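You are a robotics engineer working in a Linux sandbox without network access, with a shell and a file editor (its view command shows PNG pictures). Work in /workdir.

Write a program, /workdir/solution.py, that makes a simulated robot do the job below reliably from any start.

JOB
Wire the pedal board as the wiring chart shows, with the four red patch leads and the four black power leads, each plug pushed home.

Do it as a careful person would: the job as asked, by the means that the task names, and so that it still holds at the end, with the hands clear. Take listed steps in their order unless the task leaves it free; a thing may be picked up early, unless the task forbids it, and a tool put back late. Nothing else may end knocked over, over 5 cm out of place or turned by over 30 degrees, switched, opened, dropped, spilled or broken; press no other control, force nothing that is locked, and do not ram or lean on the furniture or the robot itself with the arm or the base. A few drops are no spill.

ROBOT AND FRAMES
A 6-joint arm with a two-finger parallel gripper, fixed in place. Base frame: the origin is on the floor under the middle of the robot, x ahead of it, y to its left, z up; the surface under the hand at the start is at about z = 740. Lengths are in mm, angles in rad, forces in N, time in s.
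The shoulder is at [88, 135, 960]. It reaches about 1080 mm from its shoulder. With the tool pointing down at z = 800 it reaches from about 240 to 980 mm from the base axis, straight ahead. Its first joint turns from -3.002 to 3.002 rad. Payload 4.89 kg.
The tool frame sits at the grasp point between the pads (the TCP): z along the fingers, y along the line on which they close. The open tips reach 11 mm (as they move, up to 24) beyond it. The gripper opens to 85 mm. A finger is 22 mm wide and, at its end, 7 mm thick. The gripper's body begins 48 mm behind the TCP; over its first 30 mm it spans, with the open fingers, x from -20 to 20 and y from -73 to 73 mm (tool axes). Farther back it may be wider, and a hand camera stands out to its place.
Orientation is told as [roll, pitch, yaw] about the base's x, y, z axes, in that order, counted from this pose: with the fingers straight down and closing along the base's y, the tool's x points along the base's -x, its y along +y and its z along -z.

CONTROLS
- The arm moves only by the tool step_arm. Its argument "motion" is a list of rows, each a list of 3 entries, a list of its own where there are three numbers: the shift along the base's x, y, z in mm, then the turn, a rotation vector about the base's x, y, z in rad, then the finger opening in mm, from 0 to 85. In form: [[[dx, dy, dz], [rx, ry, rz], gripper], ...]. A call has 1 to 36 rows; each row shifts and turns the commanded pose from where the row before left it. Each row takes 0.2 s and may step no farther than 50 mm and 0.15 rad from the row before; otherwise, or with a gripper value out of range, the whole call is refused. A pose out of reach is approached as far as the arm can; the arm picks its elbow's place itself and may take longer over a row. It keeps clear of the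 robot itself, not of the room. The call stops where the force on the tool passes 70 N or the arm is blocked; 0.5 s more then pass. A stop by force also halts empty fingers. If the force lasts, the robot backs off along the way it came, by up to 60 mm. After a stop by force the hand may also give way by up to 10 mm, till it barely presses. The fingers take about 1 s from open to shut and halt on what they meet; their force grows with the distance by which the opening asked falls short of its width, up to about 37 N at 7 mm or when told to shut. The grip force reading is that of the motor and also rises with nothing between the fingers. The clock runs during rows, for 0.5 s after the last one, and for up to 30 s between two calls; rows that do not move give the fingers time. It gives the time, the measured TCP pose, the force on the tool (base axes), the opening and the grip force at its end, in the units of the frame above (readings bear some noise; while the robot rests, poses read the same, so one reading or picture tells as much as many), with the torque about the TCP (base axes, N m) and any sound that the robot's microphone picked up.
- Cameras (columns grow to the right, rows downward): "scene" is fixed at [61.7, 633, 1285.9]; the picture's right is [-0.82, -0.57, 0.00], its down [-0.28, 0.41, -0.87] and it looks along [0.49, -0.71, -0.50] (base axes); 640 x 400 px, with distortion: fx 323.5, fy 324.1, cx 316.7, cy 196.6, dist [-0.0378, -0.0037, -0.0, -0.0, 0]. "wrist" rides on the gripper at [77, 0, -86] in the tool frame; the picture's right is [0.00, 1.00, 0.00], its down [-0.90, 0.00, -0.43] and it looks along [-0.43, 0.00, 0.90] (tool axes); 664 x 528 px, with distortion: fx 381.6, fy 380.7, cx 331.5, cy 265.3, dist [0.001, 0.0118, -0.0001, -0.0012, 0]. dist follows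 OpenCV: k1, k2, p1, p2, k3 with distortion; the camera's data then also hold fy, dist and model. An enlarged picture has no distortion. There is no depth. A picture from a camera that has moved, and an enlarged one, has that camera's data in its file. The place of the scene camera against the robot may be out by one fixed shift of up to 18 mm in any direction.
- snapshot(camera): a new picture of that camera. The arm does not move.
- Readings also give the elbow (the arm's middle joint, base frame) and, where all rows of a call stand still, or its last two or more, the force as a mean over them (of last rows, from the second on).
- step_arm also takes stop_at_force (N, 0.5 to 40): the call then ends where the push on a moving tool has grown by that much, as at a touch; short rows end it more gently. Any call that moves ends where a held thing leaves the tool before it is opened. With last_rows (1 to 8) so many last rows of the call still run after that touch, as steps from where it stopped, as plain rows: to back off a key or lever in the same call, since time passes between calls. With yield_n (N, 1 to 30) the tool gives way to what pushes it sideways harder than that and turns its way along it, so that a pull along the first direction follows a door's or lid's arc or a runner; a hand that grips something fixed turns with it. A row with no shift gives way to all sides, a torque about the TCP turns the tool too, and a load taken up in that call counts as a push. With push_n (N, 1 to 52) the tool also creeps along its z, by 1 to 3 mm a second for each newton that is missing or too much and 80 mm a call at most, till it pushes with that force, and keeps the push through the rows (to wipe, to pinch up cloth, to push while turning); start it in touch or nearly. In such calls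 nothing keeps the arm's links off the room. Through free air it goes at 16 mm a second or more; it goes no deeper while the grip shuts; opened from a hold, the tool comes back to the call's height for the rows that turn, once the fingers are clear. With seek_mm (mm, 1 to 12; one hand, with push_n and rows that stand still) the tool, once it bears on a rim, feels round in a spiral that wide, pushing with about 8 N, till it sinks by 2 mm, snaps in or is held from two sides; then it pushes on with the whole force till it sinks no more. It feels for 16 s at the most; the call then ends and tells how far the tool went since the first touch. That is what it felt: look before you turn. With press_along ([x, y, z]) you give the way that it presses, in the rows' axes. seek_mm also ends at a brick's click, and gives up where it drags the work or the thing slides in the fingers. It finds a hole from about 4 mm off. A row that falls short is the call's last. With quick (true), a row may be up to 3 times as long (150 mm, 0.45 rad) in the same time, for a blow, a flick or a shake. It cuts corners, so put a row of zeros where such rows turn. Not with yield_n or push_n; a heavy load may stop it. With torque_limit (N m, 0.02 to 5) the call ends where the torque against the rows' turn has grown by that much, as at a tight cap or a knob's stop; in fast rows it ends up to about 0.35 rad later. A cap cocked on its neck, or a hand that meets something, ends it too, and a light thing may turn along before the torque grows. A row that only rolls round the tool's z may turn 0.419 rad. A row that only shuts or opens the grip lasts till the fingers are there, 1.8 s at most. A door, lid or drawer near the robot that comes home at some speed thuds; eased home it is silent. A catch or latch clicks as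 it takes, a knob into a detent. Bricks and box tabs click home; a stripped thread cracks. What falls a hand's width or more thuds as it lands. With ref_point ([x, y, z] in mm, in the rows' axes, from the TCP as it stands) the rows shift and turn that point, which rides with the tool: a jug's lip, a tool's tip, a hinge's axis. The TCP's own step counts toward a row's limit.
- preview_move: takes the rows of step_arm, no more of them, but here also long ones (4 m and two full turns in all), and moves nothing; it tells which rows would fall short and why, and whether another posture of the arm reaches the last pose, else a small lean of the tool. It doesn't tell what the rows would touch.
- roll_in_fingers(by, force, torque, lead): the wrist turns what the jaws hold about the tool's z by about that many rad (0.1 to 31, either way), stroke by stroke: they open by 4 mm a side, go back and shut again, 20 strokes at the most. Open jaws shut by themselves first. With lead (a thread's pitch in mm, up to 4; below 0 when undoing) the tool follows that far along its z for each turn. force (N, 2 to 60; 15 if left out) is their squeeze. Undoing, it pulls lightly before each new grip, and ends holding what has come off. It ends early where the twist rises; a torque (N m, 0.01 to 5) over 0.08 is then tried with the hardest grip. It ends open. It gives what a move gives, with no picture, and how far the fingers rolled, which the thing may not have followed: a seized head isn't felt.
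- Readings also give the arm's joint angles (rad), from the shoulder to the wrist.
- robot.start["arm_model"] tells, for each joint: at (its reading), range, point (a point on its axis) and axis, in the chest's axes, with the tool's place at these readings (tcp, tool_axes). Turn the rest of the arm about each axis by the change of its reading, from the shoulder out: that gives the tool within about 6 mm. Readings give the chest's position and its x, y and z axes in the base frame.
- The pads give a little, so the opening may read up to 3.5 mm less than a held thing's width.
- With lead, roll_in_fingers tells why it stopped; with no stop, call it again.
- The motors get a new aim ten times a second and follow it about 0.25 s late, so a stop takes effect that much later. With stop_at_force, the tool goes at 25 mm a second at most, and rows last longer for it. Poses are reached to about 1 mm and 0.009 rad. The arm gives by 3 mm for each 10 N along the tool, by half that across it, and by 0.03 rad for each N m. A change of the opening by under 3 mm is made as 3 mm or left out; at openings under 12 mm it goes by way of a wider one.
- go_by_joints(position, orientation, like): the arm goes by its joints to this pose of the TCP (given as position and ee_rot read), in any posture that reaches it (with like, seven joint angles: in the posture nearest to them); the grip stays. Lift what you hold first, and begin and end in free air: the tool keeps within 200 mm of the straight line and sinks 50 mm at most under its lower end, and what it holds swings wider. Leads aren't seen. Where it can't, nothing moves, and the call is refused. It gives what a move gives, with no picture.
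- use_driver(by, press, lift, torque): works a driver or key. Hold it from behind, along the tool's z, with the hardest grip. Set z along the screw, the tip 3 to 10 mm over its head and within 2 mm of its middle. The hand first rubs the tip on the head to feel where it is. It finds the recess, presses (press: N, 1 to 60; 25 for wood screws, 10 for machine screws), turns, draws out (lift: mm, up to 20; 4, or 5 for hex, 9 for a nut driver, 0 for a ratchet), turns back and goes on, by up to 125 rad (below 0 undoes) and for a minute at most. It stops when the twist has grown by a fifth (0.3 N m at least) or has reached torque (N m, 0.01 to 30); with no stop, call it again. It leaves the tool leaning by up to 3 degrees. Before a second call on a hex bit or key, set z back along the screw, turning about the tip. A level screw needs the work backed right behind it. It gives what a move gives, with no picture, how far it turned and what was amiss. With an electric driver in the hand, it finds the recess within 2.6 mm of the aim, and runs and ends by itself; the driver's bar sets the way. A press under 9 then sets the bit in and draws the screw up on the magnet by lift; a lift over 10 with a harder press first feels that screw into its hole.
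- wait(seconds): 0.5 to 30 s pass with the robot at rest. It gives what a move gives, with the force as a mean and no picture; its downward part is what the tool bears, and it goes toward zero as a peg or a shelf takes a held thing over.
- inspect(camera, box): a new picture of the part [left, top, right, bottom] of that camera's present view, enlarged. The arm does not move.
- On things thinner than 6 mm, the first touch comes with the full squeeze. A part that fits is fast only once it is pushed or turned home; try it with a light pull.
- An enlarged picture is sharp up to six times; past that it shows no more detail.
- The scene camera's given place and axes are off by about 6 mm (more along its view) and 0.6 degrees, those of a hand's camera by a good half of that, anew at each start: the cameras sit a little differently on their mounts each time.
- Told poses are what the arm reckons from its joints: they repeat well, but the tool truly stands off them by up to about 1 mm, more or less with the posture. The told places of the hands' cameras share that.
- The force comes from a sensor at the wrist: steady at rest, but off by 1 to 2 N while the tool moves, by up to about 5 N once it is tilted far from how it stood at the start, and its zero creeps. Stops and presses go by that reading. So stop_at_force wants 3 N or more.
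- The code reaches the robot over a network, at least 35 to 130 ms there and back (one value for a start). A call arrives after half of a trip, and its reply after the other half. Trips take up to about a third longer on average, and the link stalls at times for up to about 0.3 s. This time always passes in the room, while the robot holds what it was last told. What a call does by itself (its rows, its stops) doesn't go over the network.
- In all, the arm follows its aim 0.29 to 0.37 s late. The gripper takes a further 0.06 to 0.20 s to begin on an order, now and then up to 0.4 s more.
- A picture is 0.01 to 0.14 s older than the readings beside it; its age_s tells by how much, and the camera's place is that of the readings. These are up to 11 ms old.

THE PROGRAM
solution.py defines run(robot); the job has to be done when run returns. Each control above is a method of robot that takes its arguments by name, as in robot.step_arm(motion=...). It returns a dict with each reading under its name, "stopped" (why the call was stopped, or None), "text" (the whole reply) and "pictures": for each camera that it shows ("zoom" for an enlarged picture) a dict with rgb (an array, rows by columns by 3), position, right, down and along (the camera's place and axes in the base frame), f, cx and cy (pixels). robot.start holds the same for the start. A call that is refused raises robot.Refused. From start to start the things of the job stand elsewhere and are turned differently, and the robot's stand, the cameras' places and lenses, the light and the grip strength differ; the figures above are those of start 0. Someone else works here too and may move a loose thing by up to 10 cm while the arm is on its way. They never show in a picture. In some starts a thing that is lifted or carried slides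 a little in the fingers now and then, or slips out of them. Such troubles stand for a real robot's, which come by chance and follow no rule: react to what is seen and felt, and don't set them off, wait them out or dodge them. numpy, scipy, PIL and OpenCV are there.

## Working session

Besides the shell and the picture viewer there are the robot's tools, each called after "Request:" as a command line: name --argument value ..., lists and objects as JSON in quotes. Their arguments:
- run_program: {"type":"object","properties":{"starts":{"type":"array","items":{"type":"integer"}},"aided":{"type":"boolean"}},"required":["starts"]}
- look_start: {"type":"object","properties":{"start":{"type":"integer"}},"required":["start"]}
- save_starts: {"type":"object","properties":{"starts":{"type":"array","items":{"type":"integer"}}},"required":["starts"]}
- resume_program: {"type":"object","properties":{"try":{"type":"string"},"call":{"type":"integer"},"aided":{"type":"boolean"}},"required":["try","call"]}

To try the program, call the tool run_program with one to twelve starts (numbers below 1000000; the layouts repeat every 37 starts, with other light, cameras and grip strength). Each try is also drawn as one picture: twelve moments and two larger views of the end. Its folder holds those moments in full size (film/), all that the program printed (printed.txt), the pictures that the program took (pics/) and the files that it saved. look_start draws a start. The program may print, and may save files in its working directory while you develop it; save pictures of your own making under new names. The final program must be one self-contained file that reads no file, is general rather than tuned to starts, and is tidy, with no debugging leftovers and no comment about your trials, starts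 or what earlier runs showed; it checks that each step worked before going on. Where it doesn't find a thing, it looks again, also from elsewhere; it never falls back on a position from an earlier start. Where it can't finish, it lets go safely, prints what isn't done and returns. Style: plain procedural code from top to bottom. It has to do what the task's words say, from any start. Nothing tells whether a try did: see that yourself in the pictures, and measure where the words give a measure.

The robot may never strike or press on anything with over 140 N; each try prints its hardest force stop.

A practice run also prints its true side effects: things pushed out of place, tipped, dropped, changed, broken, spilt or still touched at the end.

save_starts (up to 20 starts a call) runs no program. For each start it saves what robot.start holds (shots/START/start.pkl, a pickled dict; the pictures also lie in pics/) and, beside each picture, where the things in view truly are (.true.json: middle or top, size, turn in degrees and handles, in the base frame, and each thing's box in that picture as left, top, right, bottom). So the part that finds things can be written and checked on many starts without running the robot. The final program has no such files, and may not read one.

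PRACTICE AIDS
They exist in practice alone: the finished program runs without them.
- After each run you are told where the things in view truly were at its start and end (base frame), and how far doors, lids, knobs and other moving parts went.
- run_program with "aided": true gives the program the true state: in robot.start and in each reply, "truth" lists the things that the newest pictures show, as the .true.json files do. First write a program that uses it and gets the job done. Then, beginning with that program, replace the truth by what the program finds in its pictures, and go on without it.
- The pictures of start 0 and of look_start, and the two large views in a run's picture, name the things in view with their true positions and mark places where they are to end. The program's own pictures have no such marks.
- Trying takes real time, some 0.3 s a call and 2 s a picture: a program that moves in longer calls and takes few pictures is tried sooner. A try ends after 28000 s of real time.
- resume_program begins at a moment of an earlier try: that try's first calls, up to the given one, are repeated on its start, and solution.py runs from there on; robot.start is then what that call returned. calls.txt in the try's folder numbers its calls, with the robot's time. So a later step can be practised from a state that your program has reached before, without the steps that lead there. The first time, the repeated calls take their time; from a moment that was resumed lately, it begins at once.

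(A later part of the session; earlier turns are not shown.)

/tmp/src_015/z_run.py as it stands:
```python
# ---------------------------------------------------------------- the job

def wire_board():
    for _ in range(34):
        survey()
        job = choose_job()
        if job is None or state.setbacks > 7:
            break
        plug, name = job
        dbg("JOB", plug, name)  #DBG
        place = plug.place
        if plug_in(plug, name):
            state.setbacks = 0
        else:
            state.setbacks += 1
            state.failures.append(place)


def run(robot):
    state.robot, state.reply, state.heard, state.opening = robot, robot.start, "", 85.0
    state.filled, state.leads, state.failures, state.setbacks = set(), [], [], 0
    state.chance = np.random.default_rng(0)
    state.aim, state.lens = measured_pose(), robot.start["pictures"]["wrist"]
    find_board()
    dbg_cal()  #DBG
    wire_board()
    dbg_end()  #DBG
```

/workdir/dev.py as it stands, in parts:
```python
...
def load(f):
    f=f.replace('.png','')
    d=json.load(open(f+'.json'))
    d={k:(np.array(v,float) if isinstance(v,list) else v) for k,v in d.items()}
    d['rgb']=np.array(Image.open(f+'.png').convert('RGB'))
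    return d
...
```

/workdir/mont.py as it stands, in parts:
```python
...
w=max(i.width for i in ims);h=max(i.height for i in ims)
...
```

```bash
cd /workdir && cat src/i_hand.py src/z_run.py src/zz_dbg.py build.sh summ.py; ls runs/030_start21 runs/030_start21/*
```

```text
# ---------------------------------------------------------------- handling a plug

def let_go(radius):
    """Open the fingers a little and draw them up out of the leads, working free of any loop that catches."""
    set_fingers(min(max(2 * radius, state.reply["width"]) + 2 * FINGER_PLAY, 85))
    place, attitude = hand_pose()
    clear = place + max(110 - place[2], 0) * attitude[:, 2]
    feel_along((clear, attitude))
    for attempt in range(10):
        x, y, z = hand_pose()[0]
        if feel_along(([min(x, -60), max(y, 0.8 * y), max(z, 200)], attitude)):
            return
        dbg("NOTE", "CAUGHT"); dbg("caught", hand_pose()[0], felt_force())  #DBG
        place = hand_pose()[0] + (15 + 4 * attempt) * heading(2.4 * attempt) - 20 * UP
        feel_along(([min(place[0], -45), place[1], max(place[2], z - 20, 90)], attitude))
    raise Trouble("the hand is caught in a lead")


def come_down(grasp):
    """Bring the open fingers astride a lead, by way of the grasp's entry; tells whether they got there."""
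    attitude, entry = grasp.attitude, grasp.place + grasp.entry
    slack = max(0.5 * (grasp.point[2] - grasp.floor), 1.2)
    move((entry + (95 - entry[2]) * attitude[:, 2], attitude, 45), rest=0,
         opening=max(2 * (grasp.radius + FINGER_PLAY), 13))
    stopped = not move((entry + 8 * attitude[:, 2], attitude, 5), (entry, attitude, 2), stop_at_force=4)
    short = hand_pose()[0][2] - entry[2]
    dbg("down", grasp.tilt, grasp.entry, hand_pose()[0] - entry, felt_force(), state.reply["stopped"] is not None)  #DBG
    if short > slack or not grasp.entry.any():
        return short <= slack
    lift = (short + 0.5) * stopped * UP
    if not feel_along((entry + lift, attitude), (grasp.place + grasp.entry * UP + lift, attitude)):
        return False
    if grasp.entry[2]:
        move((grasp.place, attitude, 2), stop_at_force=5)
        dbg("down2", hand_pose()[0] - grasp.place, felt_force(), state.reply["stopped"] is not None)  #DBG
    return hand_pose()[0][2] - grasp.place[2] <= slack + 0.5


def grip(grasp):
    """Shut the fingers on a lead; tells whether they hold just what was meant."""
    if come_down(grasp):
        set_fingers(0)
        dbg("grip", state.reply["width"], state.reply["grip_force"], felt_force())  #DBG
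        if abs(state.reply["width"] - 2 * grasp.radius) < 1.3:
            return True
    let_go(grasp.radius)
    return False


def in_hand(plug):
    """A gripped plug's place and axes in the hand's frame; the fingers have centred it."""
    place, attitude = hand_pose()
    axis = heading(plug.yaw, plug.pitch) @ attitude
    return ((plug.place - place) @ attitude * [1, 0, 1],
            turn(0 if axis[0] > 0 else np.pi, -np.arcsin(axis[2])))


def hand_for(held, place, yaw=0.0):
    """The hand's place and attitude that put a held plug level at a place; far out it rolls toward the arm."""
    for roll in np.arange(0, -0.5, -0.03):
        attitude = turn(yaw, 0, roll) @ held[1].T
        if in_reach(place - attitude @ held[0] + [5, 0, 0], attitude):
            break
    return place - attitude @ held[0], attitude


def carry(plug, grasp, held, place, yaw=0.0):
    """Draw a gripped plug out from under what lies over it and bring it to a place; tells whether it got there."""
    shape, balls = SHAPES[plug.kind], other_balls(plug)
    start, attitude = hand_pose()
    axes = turn(plug.yaw)
    entry = (grasp.point + grasp.entry - plug.place) @ axes
    ahead, aside, _ = ((balls[:, :3] - plug.place) @ axes).T
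    over = (np.abs(aside - entry[1]) < shape.radius + balls[:, 3]) & (ahead > entry[0]) & (ahead < shape.pin + 8)
    back = max((shape.pin + 5 + balls[:, 3] - ahead)[over].max(initial=0),
               (plug.place + axes @ [shape.pin, entry[1], 0])[0] + 9)
    clear = start + axes @ [-back, entry[1], 1]
    end, facing = hand_for(held, place, yaw)
    width = state.reply["width"]
    arrived = feel_along((clear, attitude), ([*clear[:2], max(end[2], clear[2])], attitude), (end, facing))
    dbg("carried", back, arrived, state.reply["width"], felt_force(), state.reply["stopped"])  #DBG
    return arrived and state.reply["width"] > width - 1.5


def lay_down(plug, held, spot=None):
    """Set a held plug down on a spot of the bench, by default a clear one near by, and let it go."""
    here, attitude = hand_pose()
    if state.reply["width"] > 2:
        axis = attitude @ held[1][:, 0]
        plug.place, plug.yaw, plug.pitch = here + attitude @ held[0], np.arctan2(axis[1], axis[0]), 0.0
        spot = spot or free_spot(plug)
        place, attitude = hand_for(held, spot.place, spot.yaw)
        if not feel_along(([*place[:2], max(here[2], place[2])], attitude)):
            here, attitude = hand_pose()
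            place[:2] = here[:2]
        feel_along((place + 0.7 * UP, attitude))
    let_go(SHAPES[plug.kind].radius)


def move_aside(plug):
    """Take a hemmed-in plug wherever it can be got at, and lay it down in the clear."""
    shape, grasp = SHAPES[plug.kind], best_light_grasp(plug)
    by_cable = grasp.radius == shape.cable_radius
    pull = grasp.point - along_plug(plug, -shape.hold)
    spot = free_spot(plug, pull / np.linalg.norm(pull) if by_cable else None)
    dbg("aside", plug, grasp.point, grasp.radius, grasp.floor, spot)  #DBG
    if not grip(grasp):
        return
    if by_cable:
        place, attitude = hand_pose()
        feel_along((place + [*(spot.place - plug.place)[:2], 4], attitude))
        let_go(grasp.radius)
        return
    balls, held = other_balls(plug), in_hand(plug)
    way = np.linspace(plug_balls(plug), plug_balls(spot), 12).reshape(-1, 1, 4)
    near = np.linalg.norm(way[..., :2] - balls[:, :2], axis=2).min(0) < 22
    height = min(balls[near, 2:].sum(1).max(initial=0) + shape.radius + 3, CARRY_HEIGHT)
    arrived = carry(plug, grasp, held, np.r_[spot.place[:2], height], spot.yaw)
    lay_down(plug, held, spot if arrived else None)


def enter_socket(held, name):
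    """Bring the pin of a held plug into a socket; gives the hand's pose for the plug at home, or None."""
    shape = shape_for(name)
    home, attitude = hand_for(held, socket_place(name) + shape.dip * UP)
    mouth = home - [shape.pin, 0, 0]
    state.heard = ""
    feel_along((mouth - [4, 0, 0], attitude))
    dbg("before", hand_pose()[0] - home, felt_force(), state.reply["stopped"] is not None)  #DBG
    move((mouth + [5, 0, 0], attitude, 1.5), stop_at_force=5)
    if 3.5 < hand_pose()[0][0] - mouth[0] < 0.7 * shape.free:
        move((mouth + [shape.free, 0, 0], attitude, 3), stop_at_force=11)
    if hand_pose()[0][0] < mouth[0] + 0.7 * shape.free:
        dbg("rim", hand_pose()[0] - home, felt_force())  #DBG
        move(rest=3, push_n=16, seek_mm=5, press_along=state.axes[:, 0].tolist())
        state.aim = measured_pose()
        dbg("seek", hand_pose()[0] - home, felt_force(), state.heard, state.reply["stopped"])  #DBG
        x, y, z = hand_pose()[0]
        if x < mouth[0] + 0.8 * shape.free and "snap" not in state.heard:
            state.unsure = not move(([mouth[0] - 10, y, z], attitude, 3), stop_at_force=20)
            feel_along(([mouth[0] - 10, y, z + CARRY_HEIGHT - SOCKET_HEIGHT], attitude))
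            return None
        home[1:] = y, z
    return home, attitude


def recover_aim():
    """After a push that was stopped, work out where the arm aims from the force that it still bears."""
    move(rest=2)
    place, attitude = measured_pose()
    state.aim = place - GIVE * felt_force()[0] * state.axes[:, 0], attitude


def push_home(name, home, attitude):
    """Push a held plug on till it snaps in, and let go; if it binds, back off and push at a slightly other angle."""
    shape = shape_for(name)
    for force, lift, pitch in ((20, 0, 0), (22, 0.3, 0), (24, 0.6, 0.02), (27, -0.6, -0.015), (32, 0.8, 0)):
        if "snap" in state.heard:
            break
        start, facing = max(hand_pose()[0][0] - home[0] - 5, 4 - shape.pin), turn(0, pitch) @ attitude
        if not move((home + [start, 0, lift], facing, 3), (home + [0.7 + GIVE * force, 0, lift], facing, 4),
                    rest=2, stop_at_force=force):
            dbg("stopped", hand_pose()[0] - home, felt_force(), state.reply["stopped"])  #DBG
            recover_aim()
        dbg("push", name, hand_pose()[0] - home, felt_force(), state.reply["torque"], state.heard, state.reply["stopped"] is not None)  #DBG
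        home[1:] = hand_pose()[0][1:]
    move((hand_pose()[0] + [GIVE * 20, 0, 0], attitude, 2), rest=2)
    dbg("pressed", hand_pose()[0] - home, felt_force(), state.heard)  #DBG
    move((*hand_pose(), 5))
    state.filled.add(name)
    state.unsure = "snap" not in state.heard
    state.heard = ""
    let_go(shape.radius)


def plug_in(plug, name):
    """Put a loose plug into a socket, or failing that make it easier to get at."""
    found = look_closely(plug)
    if found is None:
        return
    plug.place, plug.yaw, plug.pitch = found.place, found.yaw, found.pitch
    grasp, crowded = best_firm_grasp(plug, other_balls(plug))
    dbg("crowded", crowded)  #DBG
    state.tried_firmly = crowded < min(1.5 + state.setbacks, 5) and not (state.tried_firmly and failures_at(plug))
    if not state.tried_firmly:
        neighbour = loose_neighbour(plug) if failures_at(plug) % 3 == 1 else None
        move_aside(neighbour or plug)
    elif grip(grasp):
        held = in_hand(plug)
        before = np.array([-SHAPES[plug.kind].pin - 6, SOCKETS[name][1], CARRY_HEIGHT])
        home = carry(plug, grasp, held, before) and enter_socket(held, name)
        if home:
            push_home(name, *home)
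            plug.place, plug.socket = socket_place(name), name
        else:
            lay_down(plug, held)


def mark_empty(name):
    state.filled.discard(name)
    state.wired.discard(frozenset((name, MATES[name])))


def unplug(name):
    """Pull the plug out of a socket and lay it down."""
    plug = next((plug for lead in state.leads for plug in lead.plugs if plug.socket == name), seated_plug(name))
    dbg("NOTE", "UNPLUG " + name)  #DBG
    if grip(firm_grasp(plug)):
        held, (place, attitude) = in_hand(plug), hand_pose()
        place[0] -= SHAPES[plug.kind].pin + 8
        if not move((place, attitude, 3), stop_at_force=25):
            let_go(SHAPES[plug.kind].radius)
            return
        mark_empty(name)
        plug.socket = None
        feel_along((place + (CARRY_HEIGHT - SOCKET_HEIGHT) * UP, attitude))
        lay_down(plug, held)


def check_seats():
    """Look closely at the sockets, and push on any plug that stands out; tells whether all were seen to be home."""
    gaps, station = {}, -np.inf
    for name in sorted(MATES, key=lambda name: SOCKETS[name][1]):
        if SOCKETS[name][1] > station + 36:
            station = np.clip(SOCKETS[name][1] + 32, -165, 300)
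            go([-55, station, 140], turn(0, -0.15), 14)
        gap = see_seat(name)
        if gap is None:
            mark_empty(name)
        else:
            gaps[name] = gap
            state.filled.add(name)
    state.unsure, state.heard = False, ""
    proud = {}
    for name, gap in gaps.items():
        near = sorted(gaps, key=lambda other: abs(SOCKETS[other][1] - SOCKETS[name][1]))[1:5]
        usual = np.median([gaps[other] for other in near] + [0.0])
        if gap - usual > min(0.8 + 0.4 * state.pushed_again.count(name), 1.6):
            proud[name] = gap - usual
    for name, gap in proud.items():
        dbg("NOTE", "GAP %s %.1f" % (name, gap))  #DBG
        if grip(firm_grasp(seated_plug(name, gap))):
            place, attitude = hand_pose()
            past_snap = gap < 2.2 and name not in state.pushed_again
            state.heard = "snap" if past_snap else ""
            push_home(name, place + [gap - HOME_DEPTH, 0, 0.4], attitude)
            state.pushed_again.append(name)
    return len(gaps) == len(MATES) and not proud


# ---------------------------------------------------------------- the job

def doubtful_sockets():
    """Filled sockets whose lead has never been seen to run to the right place, and might not."""
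    doubtful = []
    for kind in SHAPES:
        links = [link for link in CHART if SOCKETS[link[0]][0] == kind and frozenset(link) not in state.wired]
        if len(links) > 1 or not state.filled.issuperset(sum(links, ())):
            doubtful += [name for link in links for name in link if name in state.filled]
    return doubtful


def wire_board():
    """Put in one plug after another, till all are seen to be home or nothing helps any more."""
    for _ in range(80):
        survey()
        job, filled = choose_job(), set(state.filled)
        if job and not state.unsure and "pop" not in state.heard:
            place = job[0].place
            dbg("JOB", *job)  #DBG
            plug_in(*job)
            state.failures += [place] * (job[1] not in state.filled)
        else:
            all_home = check_seats()
            doubtful = doubtful_sockets()
            if all_home and not doubtful:
                return
            if doubtful and not job and state.filled == filled:
                unplug(state.chance.choice(doubtful))
        state.setbacks = 0 if state.filled > filled else state.setbacks + 1
        if state.setbacks > 14:
            break
    raise Trouble("no way was found to go on")


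def stand_clear():
    """Set down whatever is still held, and lift the hand away without pulling at anything."""
    (x, y, z), attitude = hand_pose()
    if state.opening == 0:
        feel_along(([x, y, FINGER_REACH + 3], attitude))
        set_fingers(20)
    feel_along(([x, y, max(z, 200)], attitude))


def begin(robot):
    """Set up what is kept in mind during the job."""
    state.robot, state.reply, state.lens = robot, robot.start, robot.start["pictures"]["wrist"]
    state.aim, state.opening = measured_pose(), 85.0    # what the arm and the fingers were last told
    state.heard = ""                # plugs snap as they go home and pop as they come out
    state.mount = np.zeros(6)       # the hand camera's shift and turn on its mount
    state.pedal_tops = []           # how the outer pedals looked when the board was measured
    state.leads = []                # the leads as last seen
    state.filled = set()            # sockets with a plug in them
    state.wired = set()             # links of the chart that a lead was seen to join
    state.pushed_again = []         # sockets whose plug stood out and was pushed on
    state.failures = []             # places of plugs that didn't get into their socket
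    state.setbacks = 0              # rounds since a plug last went in; the more, the more the grasps are varied
    state.unsure = False            # whether a plug may be stuck short of home
    state.tried_firmly = False      # whether the last plug was gripped to be plugged in, not to be moved aside
    state.chance = np.random.default_rng(0)
    set_frame([0, 0, BENCH_Z], 0)


def run(robot):
    begin(robot)
    try:
        find_board()
        dbg_cal()  #DBG
        wire_board()
        go_to_lookout()
        print("All eight leads are wired as the chart shows, each plug home.")
    except (Trouble, robot.Refused) as trouble:
        stand_clear()
        left = [" - ".join(link) for link in CHART if frozenset(link) not in state.wired]
        print(f"Stopped: {trouble}. Not seen to be wired: {', '.join(left) or 'none'}.")
    dbg_end()  #DBG




DBG = dict(log=[], pics=0, surveys=0, text=[])
def _fmt(a):
    if isinstance(a, SimpleNamespace) and hasattr(a, 'yaw'): return '<%s %s y%.2f p%.2f %s>' % (a.kind, np.round(a.place, 1), a.yaw, a.pitch, a.socket or '')
    if isinstance(a, np.ndarray): return np.array2string(a, precision=2, suppress_small=True) if a.size < 9 else '..'
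    if isinstance(a, (float, np.floating)): return '%.2f' % a
    if isinstance(a, (tuple, list)): return '(' + ' '.join(map(_fmt, a)) + ')'
    if isinstance(a, SimpleNamespace): return '.'
    return str(a)
def dbg(*a):
    import copy
    DBG['log'].append((DBG['pics'],) + copy.deepcopy(a))
    with open('log.txt', 'a') as f: f.write('%5.0f p%d ' % (state.reply['time'], DBG['pics']) + ' '.join(map(_fmt, a)) + '\n')
def dbg_cal():
    import pickle
    pickle.dump((state.origin, state.axes, state.mount), open('cal.pkl', 'wb')); dbg('cal', state.origin, state.mount)
def dbg_survey(maps, leads):
    import pickle
    dbg('SURVEY', DBG['surveys'], len(leads), [round(l.misfit) for l in leads], SimpleNamespace(leads=leads, old=state.leads, filled=state.filled, colour=state.bench_colour, edge=state.front_edge))
    cv2.imwrite('s%02d.jpg' % DBG['surveys'], draw_survey(maps, leads)[..., ::-1]); DBG['surveys'] += 1
    pickle.dump(DBG['log'], open('log.pkl', 'wb'))
def dbg_end():
    import pickle
    dbg('END', len(state.filled))
    pickle.dump(DBG['log'], open('log.pkl', 'wb'))
_enlarged = enlarged
def enlarged(box):
    DBG['pics'] += 1
    return _enlarged(box)
def draw_survey(maps,leads,sc=1.0):
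    im=np.clip(maps['rgb']*(100/state.bench_colour[0]),0,255).astype(np.uint8)[::-1,::-1].copy()
    if sc!=1: im=cv2.resize(im,None,fx=sc,fy=sc,interpolation=cv2.INTER_CUBIC)
    eye=maps['eye']
    def px(P):
        P=np.atleast_2d(P);q=eye[:2]+(P[:,:2]-eye[:2])*((eye[2]-5)/(eye[2]-P[:,2]))[:,None]
        return np.round(np.column_stack([MAP_Y[-1]-q[:,1],MAP_X[-1]-q[:,0]])*sc*16).astype(np.int32)
    cols=[(0,255,255),(255,255,0),(0,255,0),(255,0,255)]
    for k,l in enumerate(leads):
        c=cols[k%4]
        for q in px(l.cable): cv2.circle(im,tuple(q),10,c,-1,cv2.LINE_AA,4)
        q=px(l.cable[len(l.cable)//2])[0]//16
        cv2.putText(im,'%.0f'%getattr(l,'misfit',0),(q[0]-5,q[1]+15),0,.4,c)
        for p in l.plugs:
            sh=SHAPES[p.kind];q=px(along_plug(p,np.array([-sh.body,0])))
            cv2.line(im,tuple(q[0]),tuple(q[1]),c,1,cv2.LINE_AA,4)
            if hasattr(p,'likeness'):cv2.putText(im,'%.0f'%(100*p.likeness),(q[1][0]//16+6,q[1][1]//16),0,.35,(255,255,255))
    return im[int(30*sc):int(-30*sc),int(90*sc):int(-110*sc)]
#!/bin/bash
cd /workdir
if [ "$1" = final ]; then cat src/[a-z]_*.py | grep -v '#DBG' | python -c "import sys;print(sys.stdin.read().rstrip())" > solution.py; else cat src/[a-z]_*.py src/zz_dbg.py > solution.py; fi
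python -c "import ast;ast.parse(open('solution.py').read())"; wc -l solution.py; date
import sys,glob,pickle,numpy as np,os
from types import SimpleNamespace
# one line per run: for each job  survey#:socket + flags
for d in sorted(sum([glob.glob('runs/%s*'%a) for a in sys.argv[1:]],[]),key=lambda d:(d[:8],int(d.split('start')[1]))):
    if not os.path.exists(d+'/log.pkl'): print(d,'no log');continue
    log=pickle.load(open(d+'/log.pkl','rb'));o='';n=0
    for e in log:
        k=e[1]
        if k=='SURVEY':
            n=e[2]
            if e[3]!=8:o+=' [%d:%dleads]'%(n,e[3])
        elif k=='JOB': a,b=e[3].split();o+=' %d:%s%s'%(n,a[:2].title(),b[0])
        elif k=='close' and e[4]<.45:o+='/fit%.2f'%e[4]
        elif k=='aside':o+='/ASIDE'+('c' if e[4]<2.6 else '')
        elif k=='down':
            if np.any(e[3]):o+='/SIDE' if e[3][2] else '/sw'
            if e[4][2]>2.2:o+='/blk%.0f'%e[4][2]
        elif k=='grip' and not(11<e[2]<12 or 13.3<e[2]<14.3):o+='/w%.1f'%e[2]
        elif k=='carried' and (not e[3] or e[4]<2):o+='/CARRY%s'%('drop' if e[4]<9 else 'stop')
        elif k=='seek':o+='/s'+('' if 'snap' in e[4] else '%.0f'%e[2][0])
        elif k=='push':o+='+' if 'snap' in e[6] else '-'
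        elif k=='END':o+=' END%d'%e[2]
        elif k=='NOTE':o+='/'+str(e[2])
    p=open(d+'/printed.txt').read().strip()[-200:]
    print(d[5:],o,'OK' if p.startswith('All eight') else '| '+p)
runs/030_start21/calls.txt
runs/030_start21/film.png
runs/030_start21/printed.txt
runs/030_start21/solution.py

runs/030_start21:
calls.txt
film
film.png
pics
printed.txt
solution.py

runs/030_start21/film:
00_0s.png
01_0s.png
02_7s.png
03_7s.png
04_18s.png
05_18s.png
06_25s.png
07_25s.png
08_34s.png
09_34s.png
10_35s.png
11_35s.png

runs/030_start21/pics:
000_scene.json
000_scene.png
000_wrist.json
000_wrist.png
002_wrist.json
002_wrist.png
004_wrist.json
004_wrist.png
007_wrist.json
007_wrist.png
009_wrist.json
009_wrist.png
011_wrist.json
011_wrist.png
014_wrist.json
014_wrist.png
016_wrist.json
016_wrist.png
018_wrist.json
018_wrist.png
021_wrist.json
021_wrist.png
023_wrist.json
023_wrist.png
025_wrist.json
025_wrist.png
028_wrist.json
028_wrist.png
```

View /workdir/runs/030_start21/film.png

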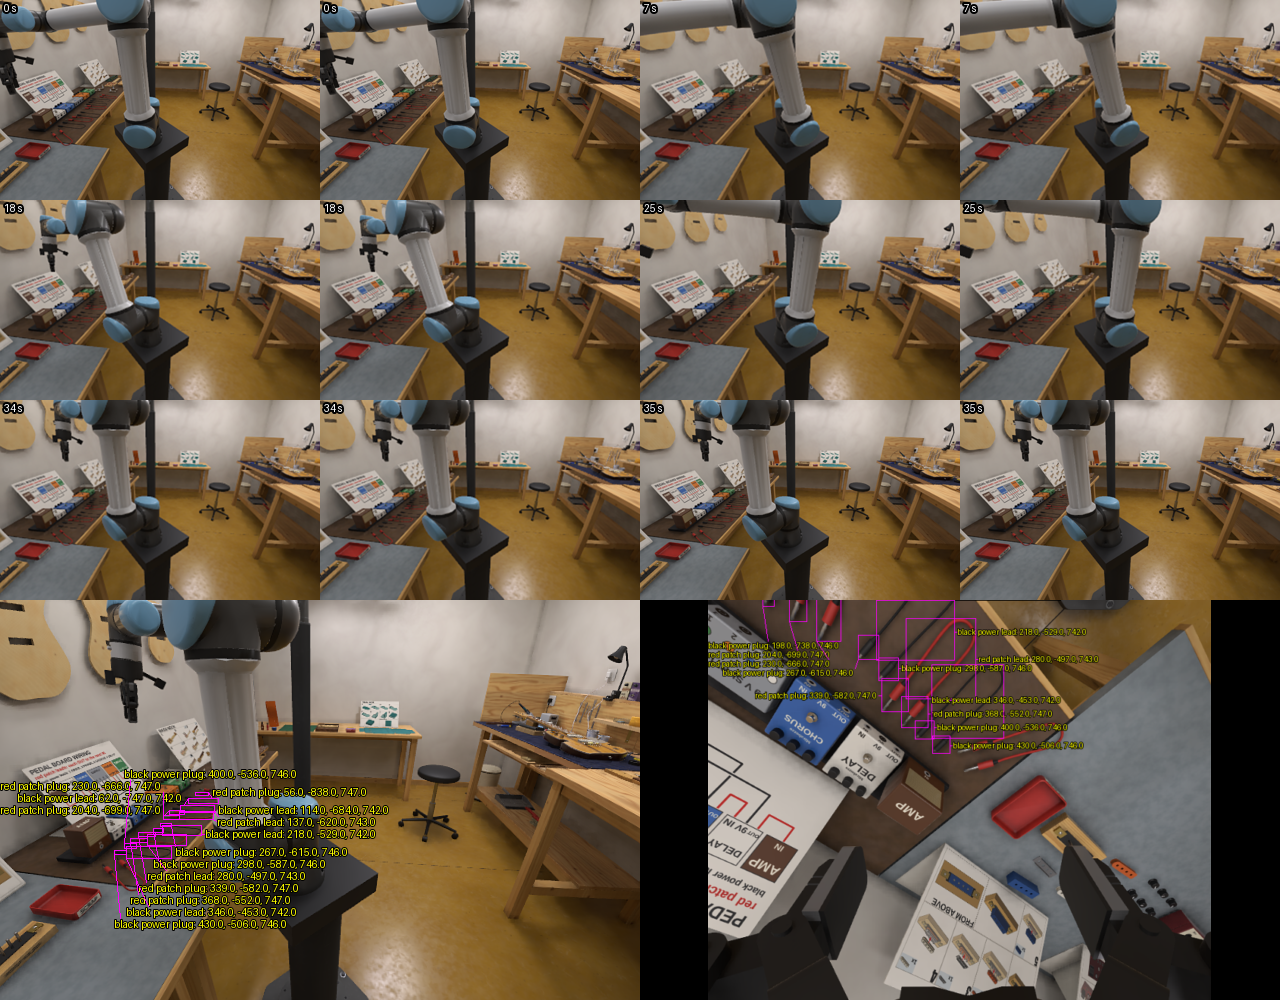

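```bash
cd /workdir && cat mont.py; cat runs/030_start21/calls.txt | cut -c1-200; python mont.py /tmp/m.png 4 0.6 0 runs/030_start21/pics/*_wrist.png
```

```text
import sys
from PIL import Image, ImageDraw
# usage: mont.py out cols scale rot files...
out,cols,sc,rot=sys.argv[1],int(sys.argv[2]),float(sys.argv[3]),int(sys.argv[4])
fs=sys.argv[5:]
ims=[]
for f in fs:
    im=Image.open(f).convert('RGB')
    if rot: im=im.rotate(180)
    im=im.resize((int(im.width*sc),int(im.height*sc)),Image.LANCZOS)
    ImageDraw.Draw(im).text((3,3),'/'.join(f.split('/')[-3:]).replace('pics/',''),fill=(0,255,255))
    ims.append(im)
w=max(i.width for i in ims);h=max(i.height for i in ims)
M=Image.new('RGB',(w*cols,h*((len(ims)+cols-1)//cols)))
for k,i in enumerate(ims): M.paste(i,(w*(k%cols),h*(k//cols)))
M.save(out)
1 2.1 s step_arm
2 2.2 s snapshot
3 4.5 s step_arm
4 4.6 s snapshot
5 6.9 s step_arm
6 7.0 s snapshot
7 9.3 s step_arm
8 9.4 s snapshot
9 11.7 s step_arm
10 11.8 s snapshot
11 17.8 s step_arm
12 17.8 s snapshot
13 20.4 s step_arm
14 20.4 s snapshot
15 22.6 s step_arm
16 22.6 s snapshot
17 24.8 s step_arm
18 24.8 s snapshot
19 27.0 s step_arm
20 27.0 s snapshot
21 29.2 s step_arm
22 29.2 s snapshot
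23 34.2 s step_arm
24 34.2 s snapshot
25 35.2 s step_arm
```

View /tmp/m.png

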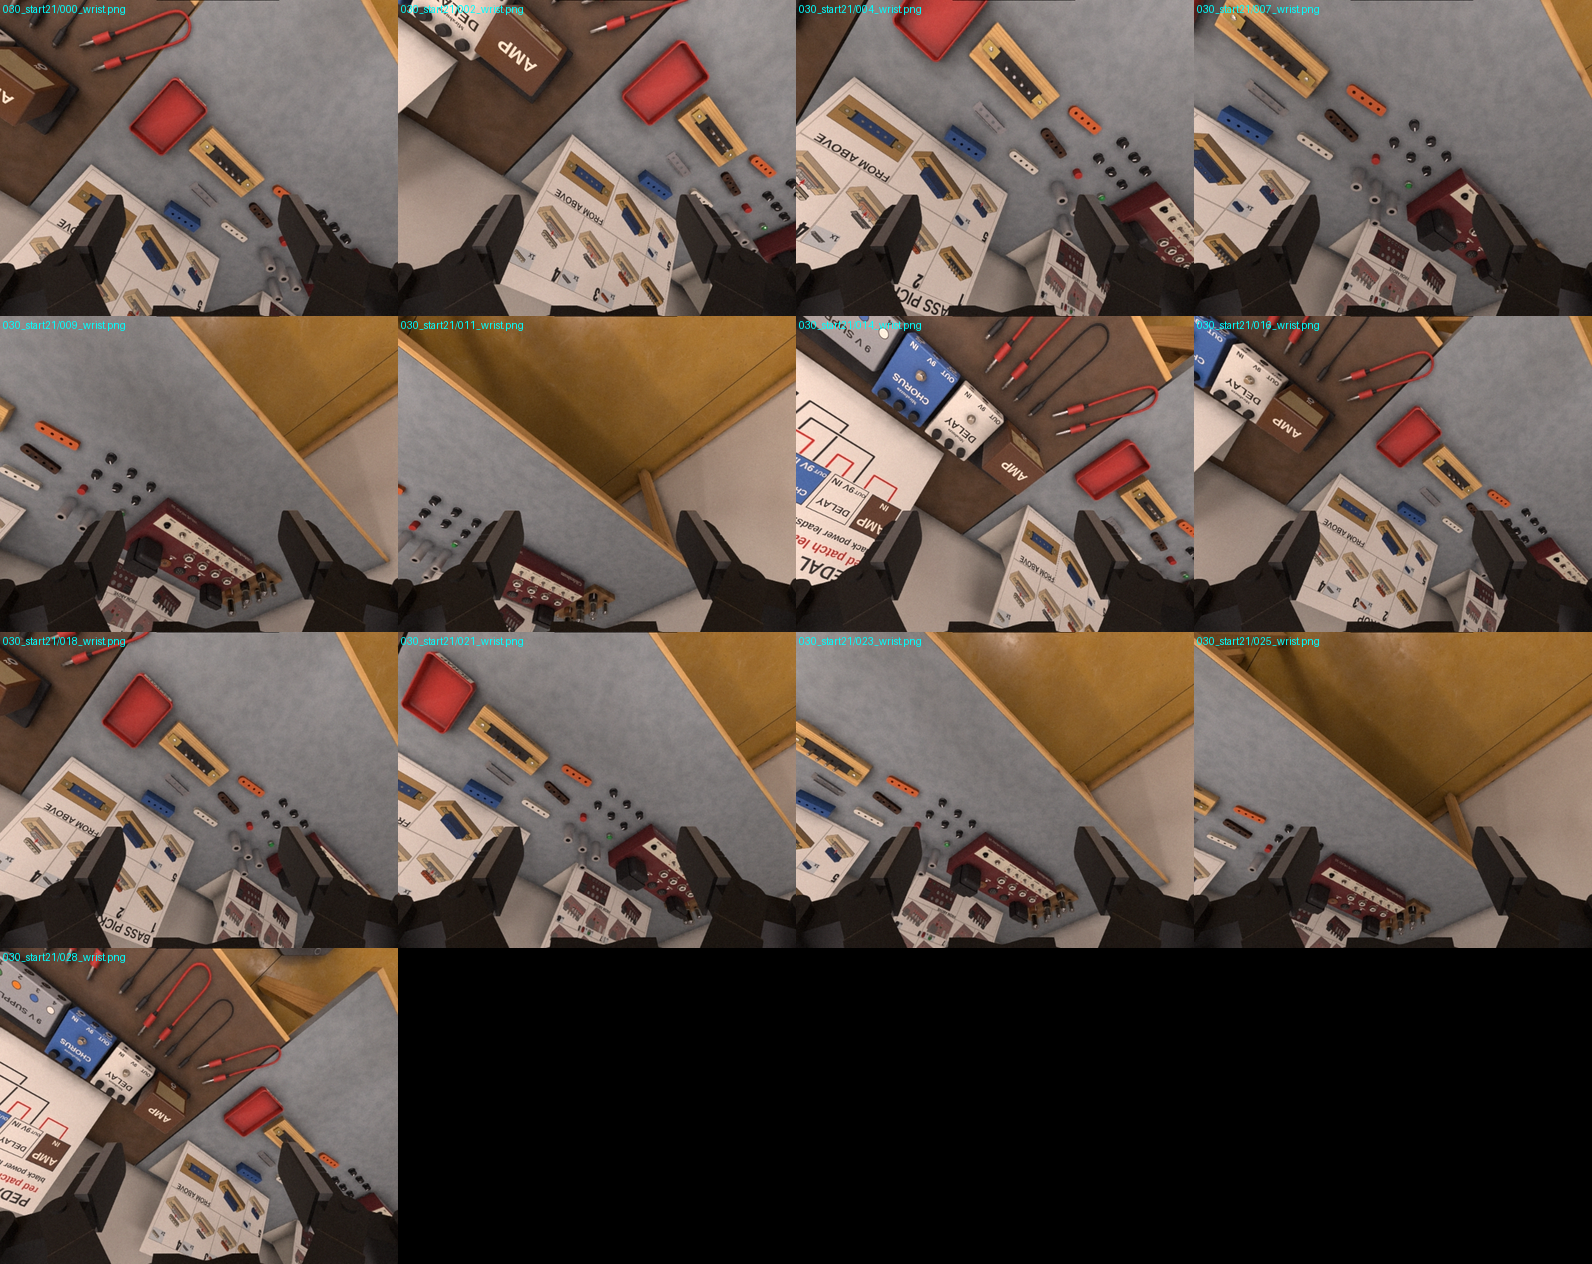

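```bash
cd /workdir && python - <<'E'
import glob,pickle,numpy as np
seen={}
for f in sorted(glob.glob('runs/*/cal.pkl')):
    s=int(f.split('start')[1].split('/')[0])%37
    try: o,a,m=pickle.load(open(f,'rb'))[:3]
    except Exception as e: continue
    if np.shape(a)!=(3,3): continue
    seen[s]=(o,np.arctan2(a[1,0],a[0,0]),a)
for s in sorted(seen):
    o,y,a=seen[s]; print(s,o.round(),round(y,2),'bearing',round(np.arctan2(o[1],o[0]),2),'foot in board',((np.array([60,0,960])-o)@a).round())
E
```

```text
0 [ 686. -499.  740.] -0.04 bearing -0.63 foot in board [-646.  472.  220.]
1 [ 722. -493.  740.] -0.02 bearing -0.6 foot in board [-674.  476.  220.]
2 [ 735. -487.  740.] 0.01 bearing -0.59 foot in board [-672.  491.  220.]
3 [ 694. -477.  741.] 0.04 bearing -0.6 foot in board [-614.  503.  219.]
4 [ 702. -473.  740.] 0.0 bearing -0.59 foot in board [-640.  476.  220.]
5 [ 669. -446.  740.] 0.01 bearing -0.59 foot in board [-604.  452.  220.]
6 [ 672. -492.  740.] -0.03 bearing -0.63 foot in board [-626.  473.  220.]
7 [ 671. -482.  740.] -0.03 bearing -0.62 foot in board [-623.  466.  220.]
8 [ 689. -500.  739.] 0.03 bearing -0.63 foot in board [-613.  520.  221.]
9 [ 728. -509.  740.] 0.02 bearing -0.61 foot in board [-659.  520.  220.]
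10 [ 686. -488.  739.] 0.04 bearing -0.62 foot in board [-604.  515.  221.]
11 [ 740. -492.  740.] 0.02 bearing -0.59 foot in board [-669.  507.  220.]
12 [ 740. -474.  740.] -0.01 bearing -0.57 foot in board [-684.  468.  220.]
13 [ 691. -532.  740.] 0.02 bearing -0.66 foot in board [-620.  545.  220.]
14 [ 740. -457.  740.] 0.01 bearing -0.55 foot in board [-675.  464.  220.]
15 [ 673. -553.  740.] 0.01 bearing -0.69 foot in board [-609.  558.  220.]
16 [ 683. -497.  740.] -0.03 bearing -0.63 foot in board [-638.  478.  220.]
17 [ 693. -502.  740.] -0.03 bearing -0.63 foot in board [-646.  486.  220.]
18 [ 667. -459.  740.] -0.0 bearing -0.6 foot in board [-609.  457.  220.]
19 [ 738. -523.  740.] -0.04 bearing -0.62 foot in board [-700.  494.  220.]
```

```bash
cd /workdir && python - <<'E'
import glob,json,numpy as np
seen={}
for f in sorted(glob.glob('runs/*/pics/000_scene.json')):
    s=int(f.split('start')[1].split('/')[0])
    seen[s%37]=(s,f)
for k in sorted(seen):
    s,f=seen[k];j=json.load(open(f));w=json.load(open(f.replace('scene','wrist')))
    p=np.array(j['position']);a=np.array(j['along'])
    print(k,s,p.round(),a.round(2),'hits',(p+a*(740-p[2])/a[2]).round(),'wrist',np.round(w['position']))
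E
python mont.py /tmp/m.png 3 0.8 0 runs/030_start2?/pics/000_scene.png start0/pics/000_scene.png
```

```text
0 111 [ 408. -642. 1437.] [ 0.34  0.36 -0.87] hits [ 683. -355.  740.] wrist [ 476. -129. 1171.]
1 75 [ 217.  628. 1448.] [-0.12 -0.93 -0.34] hits [  -28. -1290.   740.] wrist [ 519.   15. 1104.]
2 113 [ 241.  492. 1450.] [ 0.89 -0.34 -0.3 ] hits [2376. -325.  740.] wrist [ 468. -116. 1110.]
3 77 [  70. -502. 1285.] [ 0.85 -0.08 -0.52] hits [ 962. -588.  740.] wrist [ 500. -263. 1096.]
4 78 [ 407. -648. 1274.] [ 0.31  0.08 -0.95] hits [ 583. -602.  740.] wrist [ 481.   53. 1101.]
5 79 [  63. -639. 1440.] [ 0.56  0.48 -0.68] hits [ 643. -145.  740.] wrist [ 478.   79. 1140.]
6 80 [ 216.  483. 1440.] [-0.17 -0.71 -0.68] hits [  44. -245.  740.] wrist [ 357. -357. 1152.]
7 81 [ 222.  632. 1441.] [ 0.08 -0.76 -0.64] hits [ 306. -205.  740.] wrist [ 354. -411. 1174.]
8 82 [  71. -499. 1285.] [ 0.87  0.05 -0.49] hits [1040. -443.  740.] wrist [ 513.   -8. 1199.]
9 83 [ 406.  480. 1446.] [ 0.26 -0.86 -0.45] hits [ 823. -878.  740.] wrist [ 235. -464. 1141.]
10 84 [ 237. -646. 1280.] [ 0.71  0.17 -0.68] hits [ 804. -515.  740.] wrist [ 441.   38. 1176.]
11 85 [ 218.  628. 1288.] [-0.06 -0.94 -0.34] hits [ 119. -863.  740.] wrist [ 333. -400. 1098.]
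12 86 [ 233. -639. 1280.] [ 0.56  0.48 -0.68] hits [ 680. -258.  740.] wrist [ 447. -316. 1186.]
13 87 [ 400. -501. 1433.] [ 0.01 -0.04 -1.  ] hits [ 405. -526.  740.] wrist [ -13. -470. 1121.]
14 125 [ 414.  489. 1281.] [ 0.61 -0.47 -0.64] hits [925.  94. 740.] wrist [ 462. -315. 1120.]
15 89 [ 217.  479. 1285.] [-0.11 -0.87 -0.48] hits [  96. -520.  740.] wrist [ 277. -380. 1096.]
16 90 [ 219.  629. 1286.] [-0.06 -0.89 -0.45] hits [ 150. -461.  740.] wrist [ 362. -345. 1119.]
17 91 [ 212.  630. 1446.] [-0.35 -0.84 -0.42] hits [-375. -777.  740.] wrist [ 479.   63. 1157.]
18 55 [ 231. -639. 1279.] [ 0.45  0.48 -0.75] hits [ 557. -295.  740.] wrist [ 416.  -11. 1111.]
19 93 [  66. -639. 1282.] [ 0.66  0.45 -0.6 ] hits [ 655. -230.  740.] wrist [ 469.   92. 1157.]
20 20 [ 408.  631. 1284.] [ 0.35 -0.78 -0.52] hits [ 779. -189.  740.] wrist [ 409. -250. 1133.]
21 21 [ 386.  483. 1287.] [-0.57 -0.71 -0.41] hits [-371. -458.  740.] wrist [ 451. -263. 1196.]
22 22 [  53.  628. 1448.] [ 0.12 -0.92 -0.37] hits [  286. -1151.   740.] wrist [ 414. -102. 1141.]
23 23 [  54. -634. 1439.] [ 0.18  0.65 -0.74] hits [227. -16. 740.] wrist [ 420. -118. 1117.]
24 24 [  62. -638. 1279.] [ 0.48  0.48 -0.73] hits [ 418. -286.  740.] wrist [ 111. -398. 1162.]
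25 25 [ 404.  629. 1287.] [ 0.16 -0.88 -0.44] hits [ 597. -460.  740.] wrist [ 135. -454. 1102.]
26 26 [ 404.  481. 1283.] [ 0.18 -0.81 -0.56] hits [ 580. -311.  740.] wrist [ 254. -546. 1173.]
```

View /tmp/m.png

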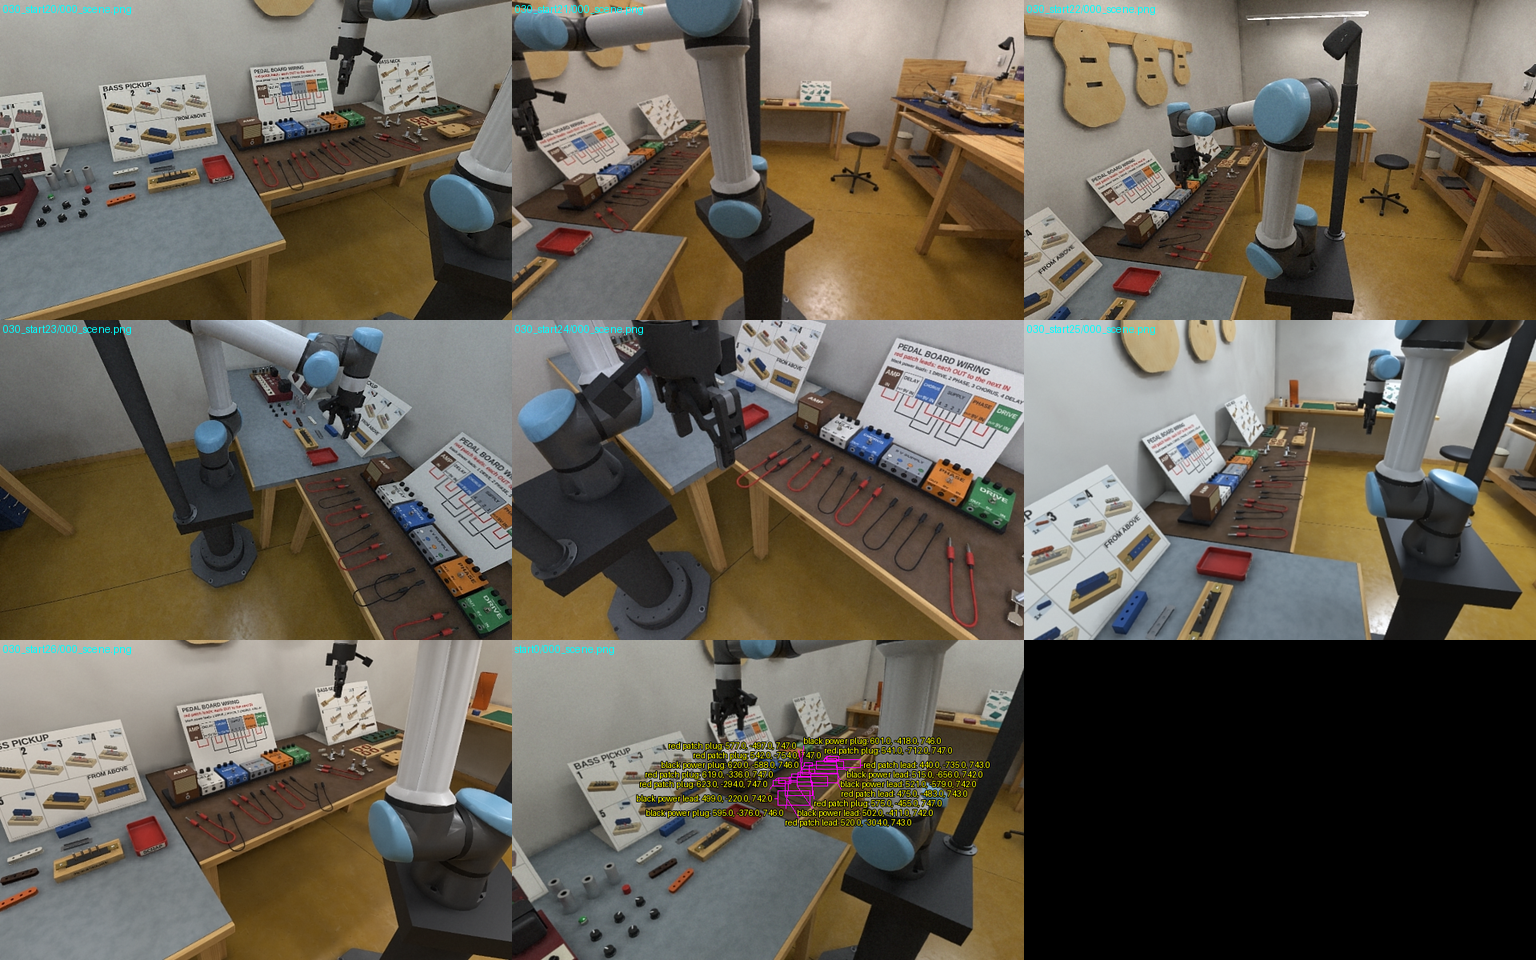

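```bash
cd /workdir && python - <<'E'
import glob,json,numpy as np
for s in range(20,27):
    fs=sorted(glob.glob('runs/030_start%d/pics/*_wrist.json'%s))
    j=json.load(open(fs[-1]));p=np.array(j['position']);r=np.array(j['right']);r[2]=0;r/=np.linalg.norm(r)
    x=np.array([r[1],-r[0],0]);o=p+170*x-40*r-[0,0,510]
    A=np.array([x,r,[0,0,1]]).T
    print(s,len(fs),o.round(),round(np.arctan2(x[1],x[0]),2),((np.array([60,0,960])-o)@A).round(), 'base',((-o)@A).round(), open('runs/030_start%d/calls.txt'%s).read().strip().split('\n')[-1])
E
python - <<'E'
import pickle,glob
f=sorted(glob.glob('/workdir/shots/*/start.pkl'))[0]
d=pickle.load(open(f,'rb'));print(d['arm_model'])
E
```

```text
20 29 [ 584. -471.  740.] -0.77 [-704.  -24.  220.] base [-747.  -65. -740.] 442 873.9 s step_arm
21 13 [ 384. -512.  744.] -0.0 [-324.  512.  216.] base [-384.  512. -744.] 25 35.2 s step_arm
22 29 [ 723. -405.  740.] -0.03 [-674.  387.  220.] base [-734.  385. -740.] 431 836.1 s step_arm
23 30 [ 688. -507.  740.] -0.04 [-646.  484.  220.] base [-706.  482. -740.] 440 898.6 s step_arm
24 46 [ 680. -552.  740.] 0.05 [-594.  580.  220.] base [-654.  583. -740.] 709 1361.6 s step_arm
25 29 [ 742. -411.  740.] -0.01 [-688.  401.  220.] base [-748.  401. -740.] 420 819.2 s step_arm
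26 28 [ 578. -464.  740.] -0.76 [-695.  -22.  220.] base [-738.  -63. -740.] 414 789.1 s step_arm
{'at': [-0.20176, 0.12322, 0.0, 1.62822, 1.75353, 1.56957, -0.20298], 'range': [[-2.96706, 2.96706], [-1.65806, 1.95477], [0.0, 0.0], [0.03491, 2.86234], [-1.15192, 4.76475], [-2.96706, 2.96706], [-3.05433, 3.05433]], 'point': [[60.0, 0.0, 0.0], [87.6, 135.2, 0.0], [87.6, 135.2, 0.0], [112.5, -3.6, 421.8], [490.4, -80.9, 351.4], [515.8, 43.6, 351.4], [614.0, 23.6, 251.6]], 'axis': [[0.0, 0.0, 1.0], [0.2003, 0.9797, 0.0], [0.0, 0.0, 0.0], [0.2003, 0.9797, 0.0], [-0.2003, -0.9797, 0.0], [-0.9797, 0.2003, -0.0022], [0.0024, 0.0007, -1.0]], 'slides': [False, False, False, False, False, False, False], 'tcp': [614.4, 23.7, 109.6], 'tool_axes': [[-1.0, -0.0013, -0.0024], [-0.0013, 1.0, 0.0007], [0.0024, 0.0007, -1.0]]}
```

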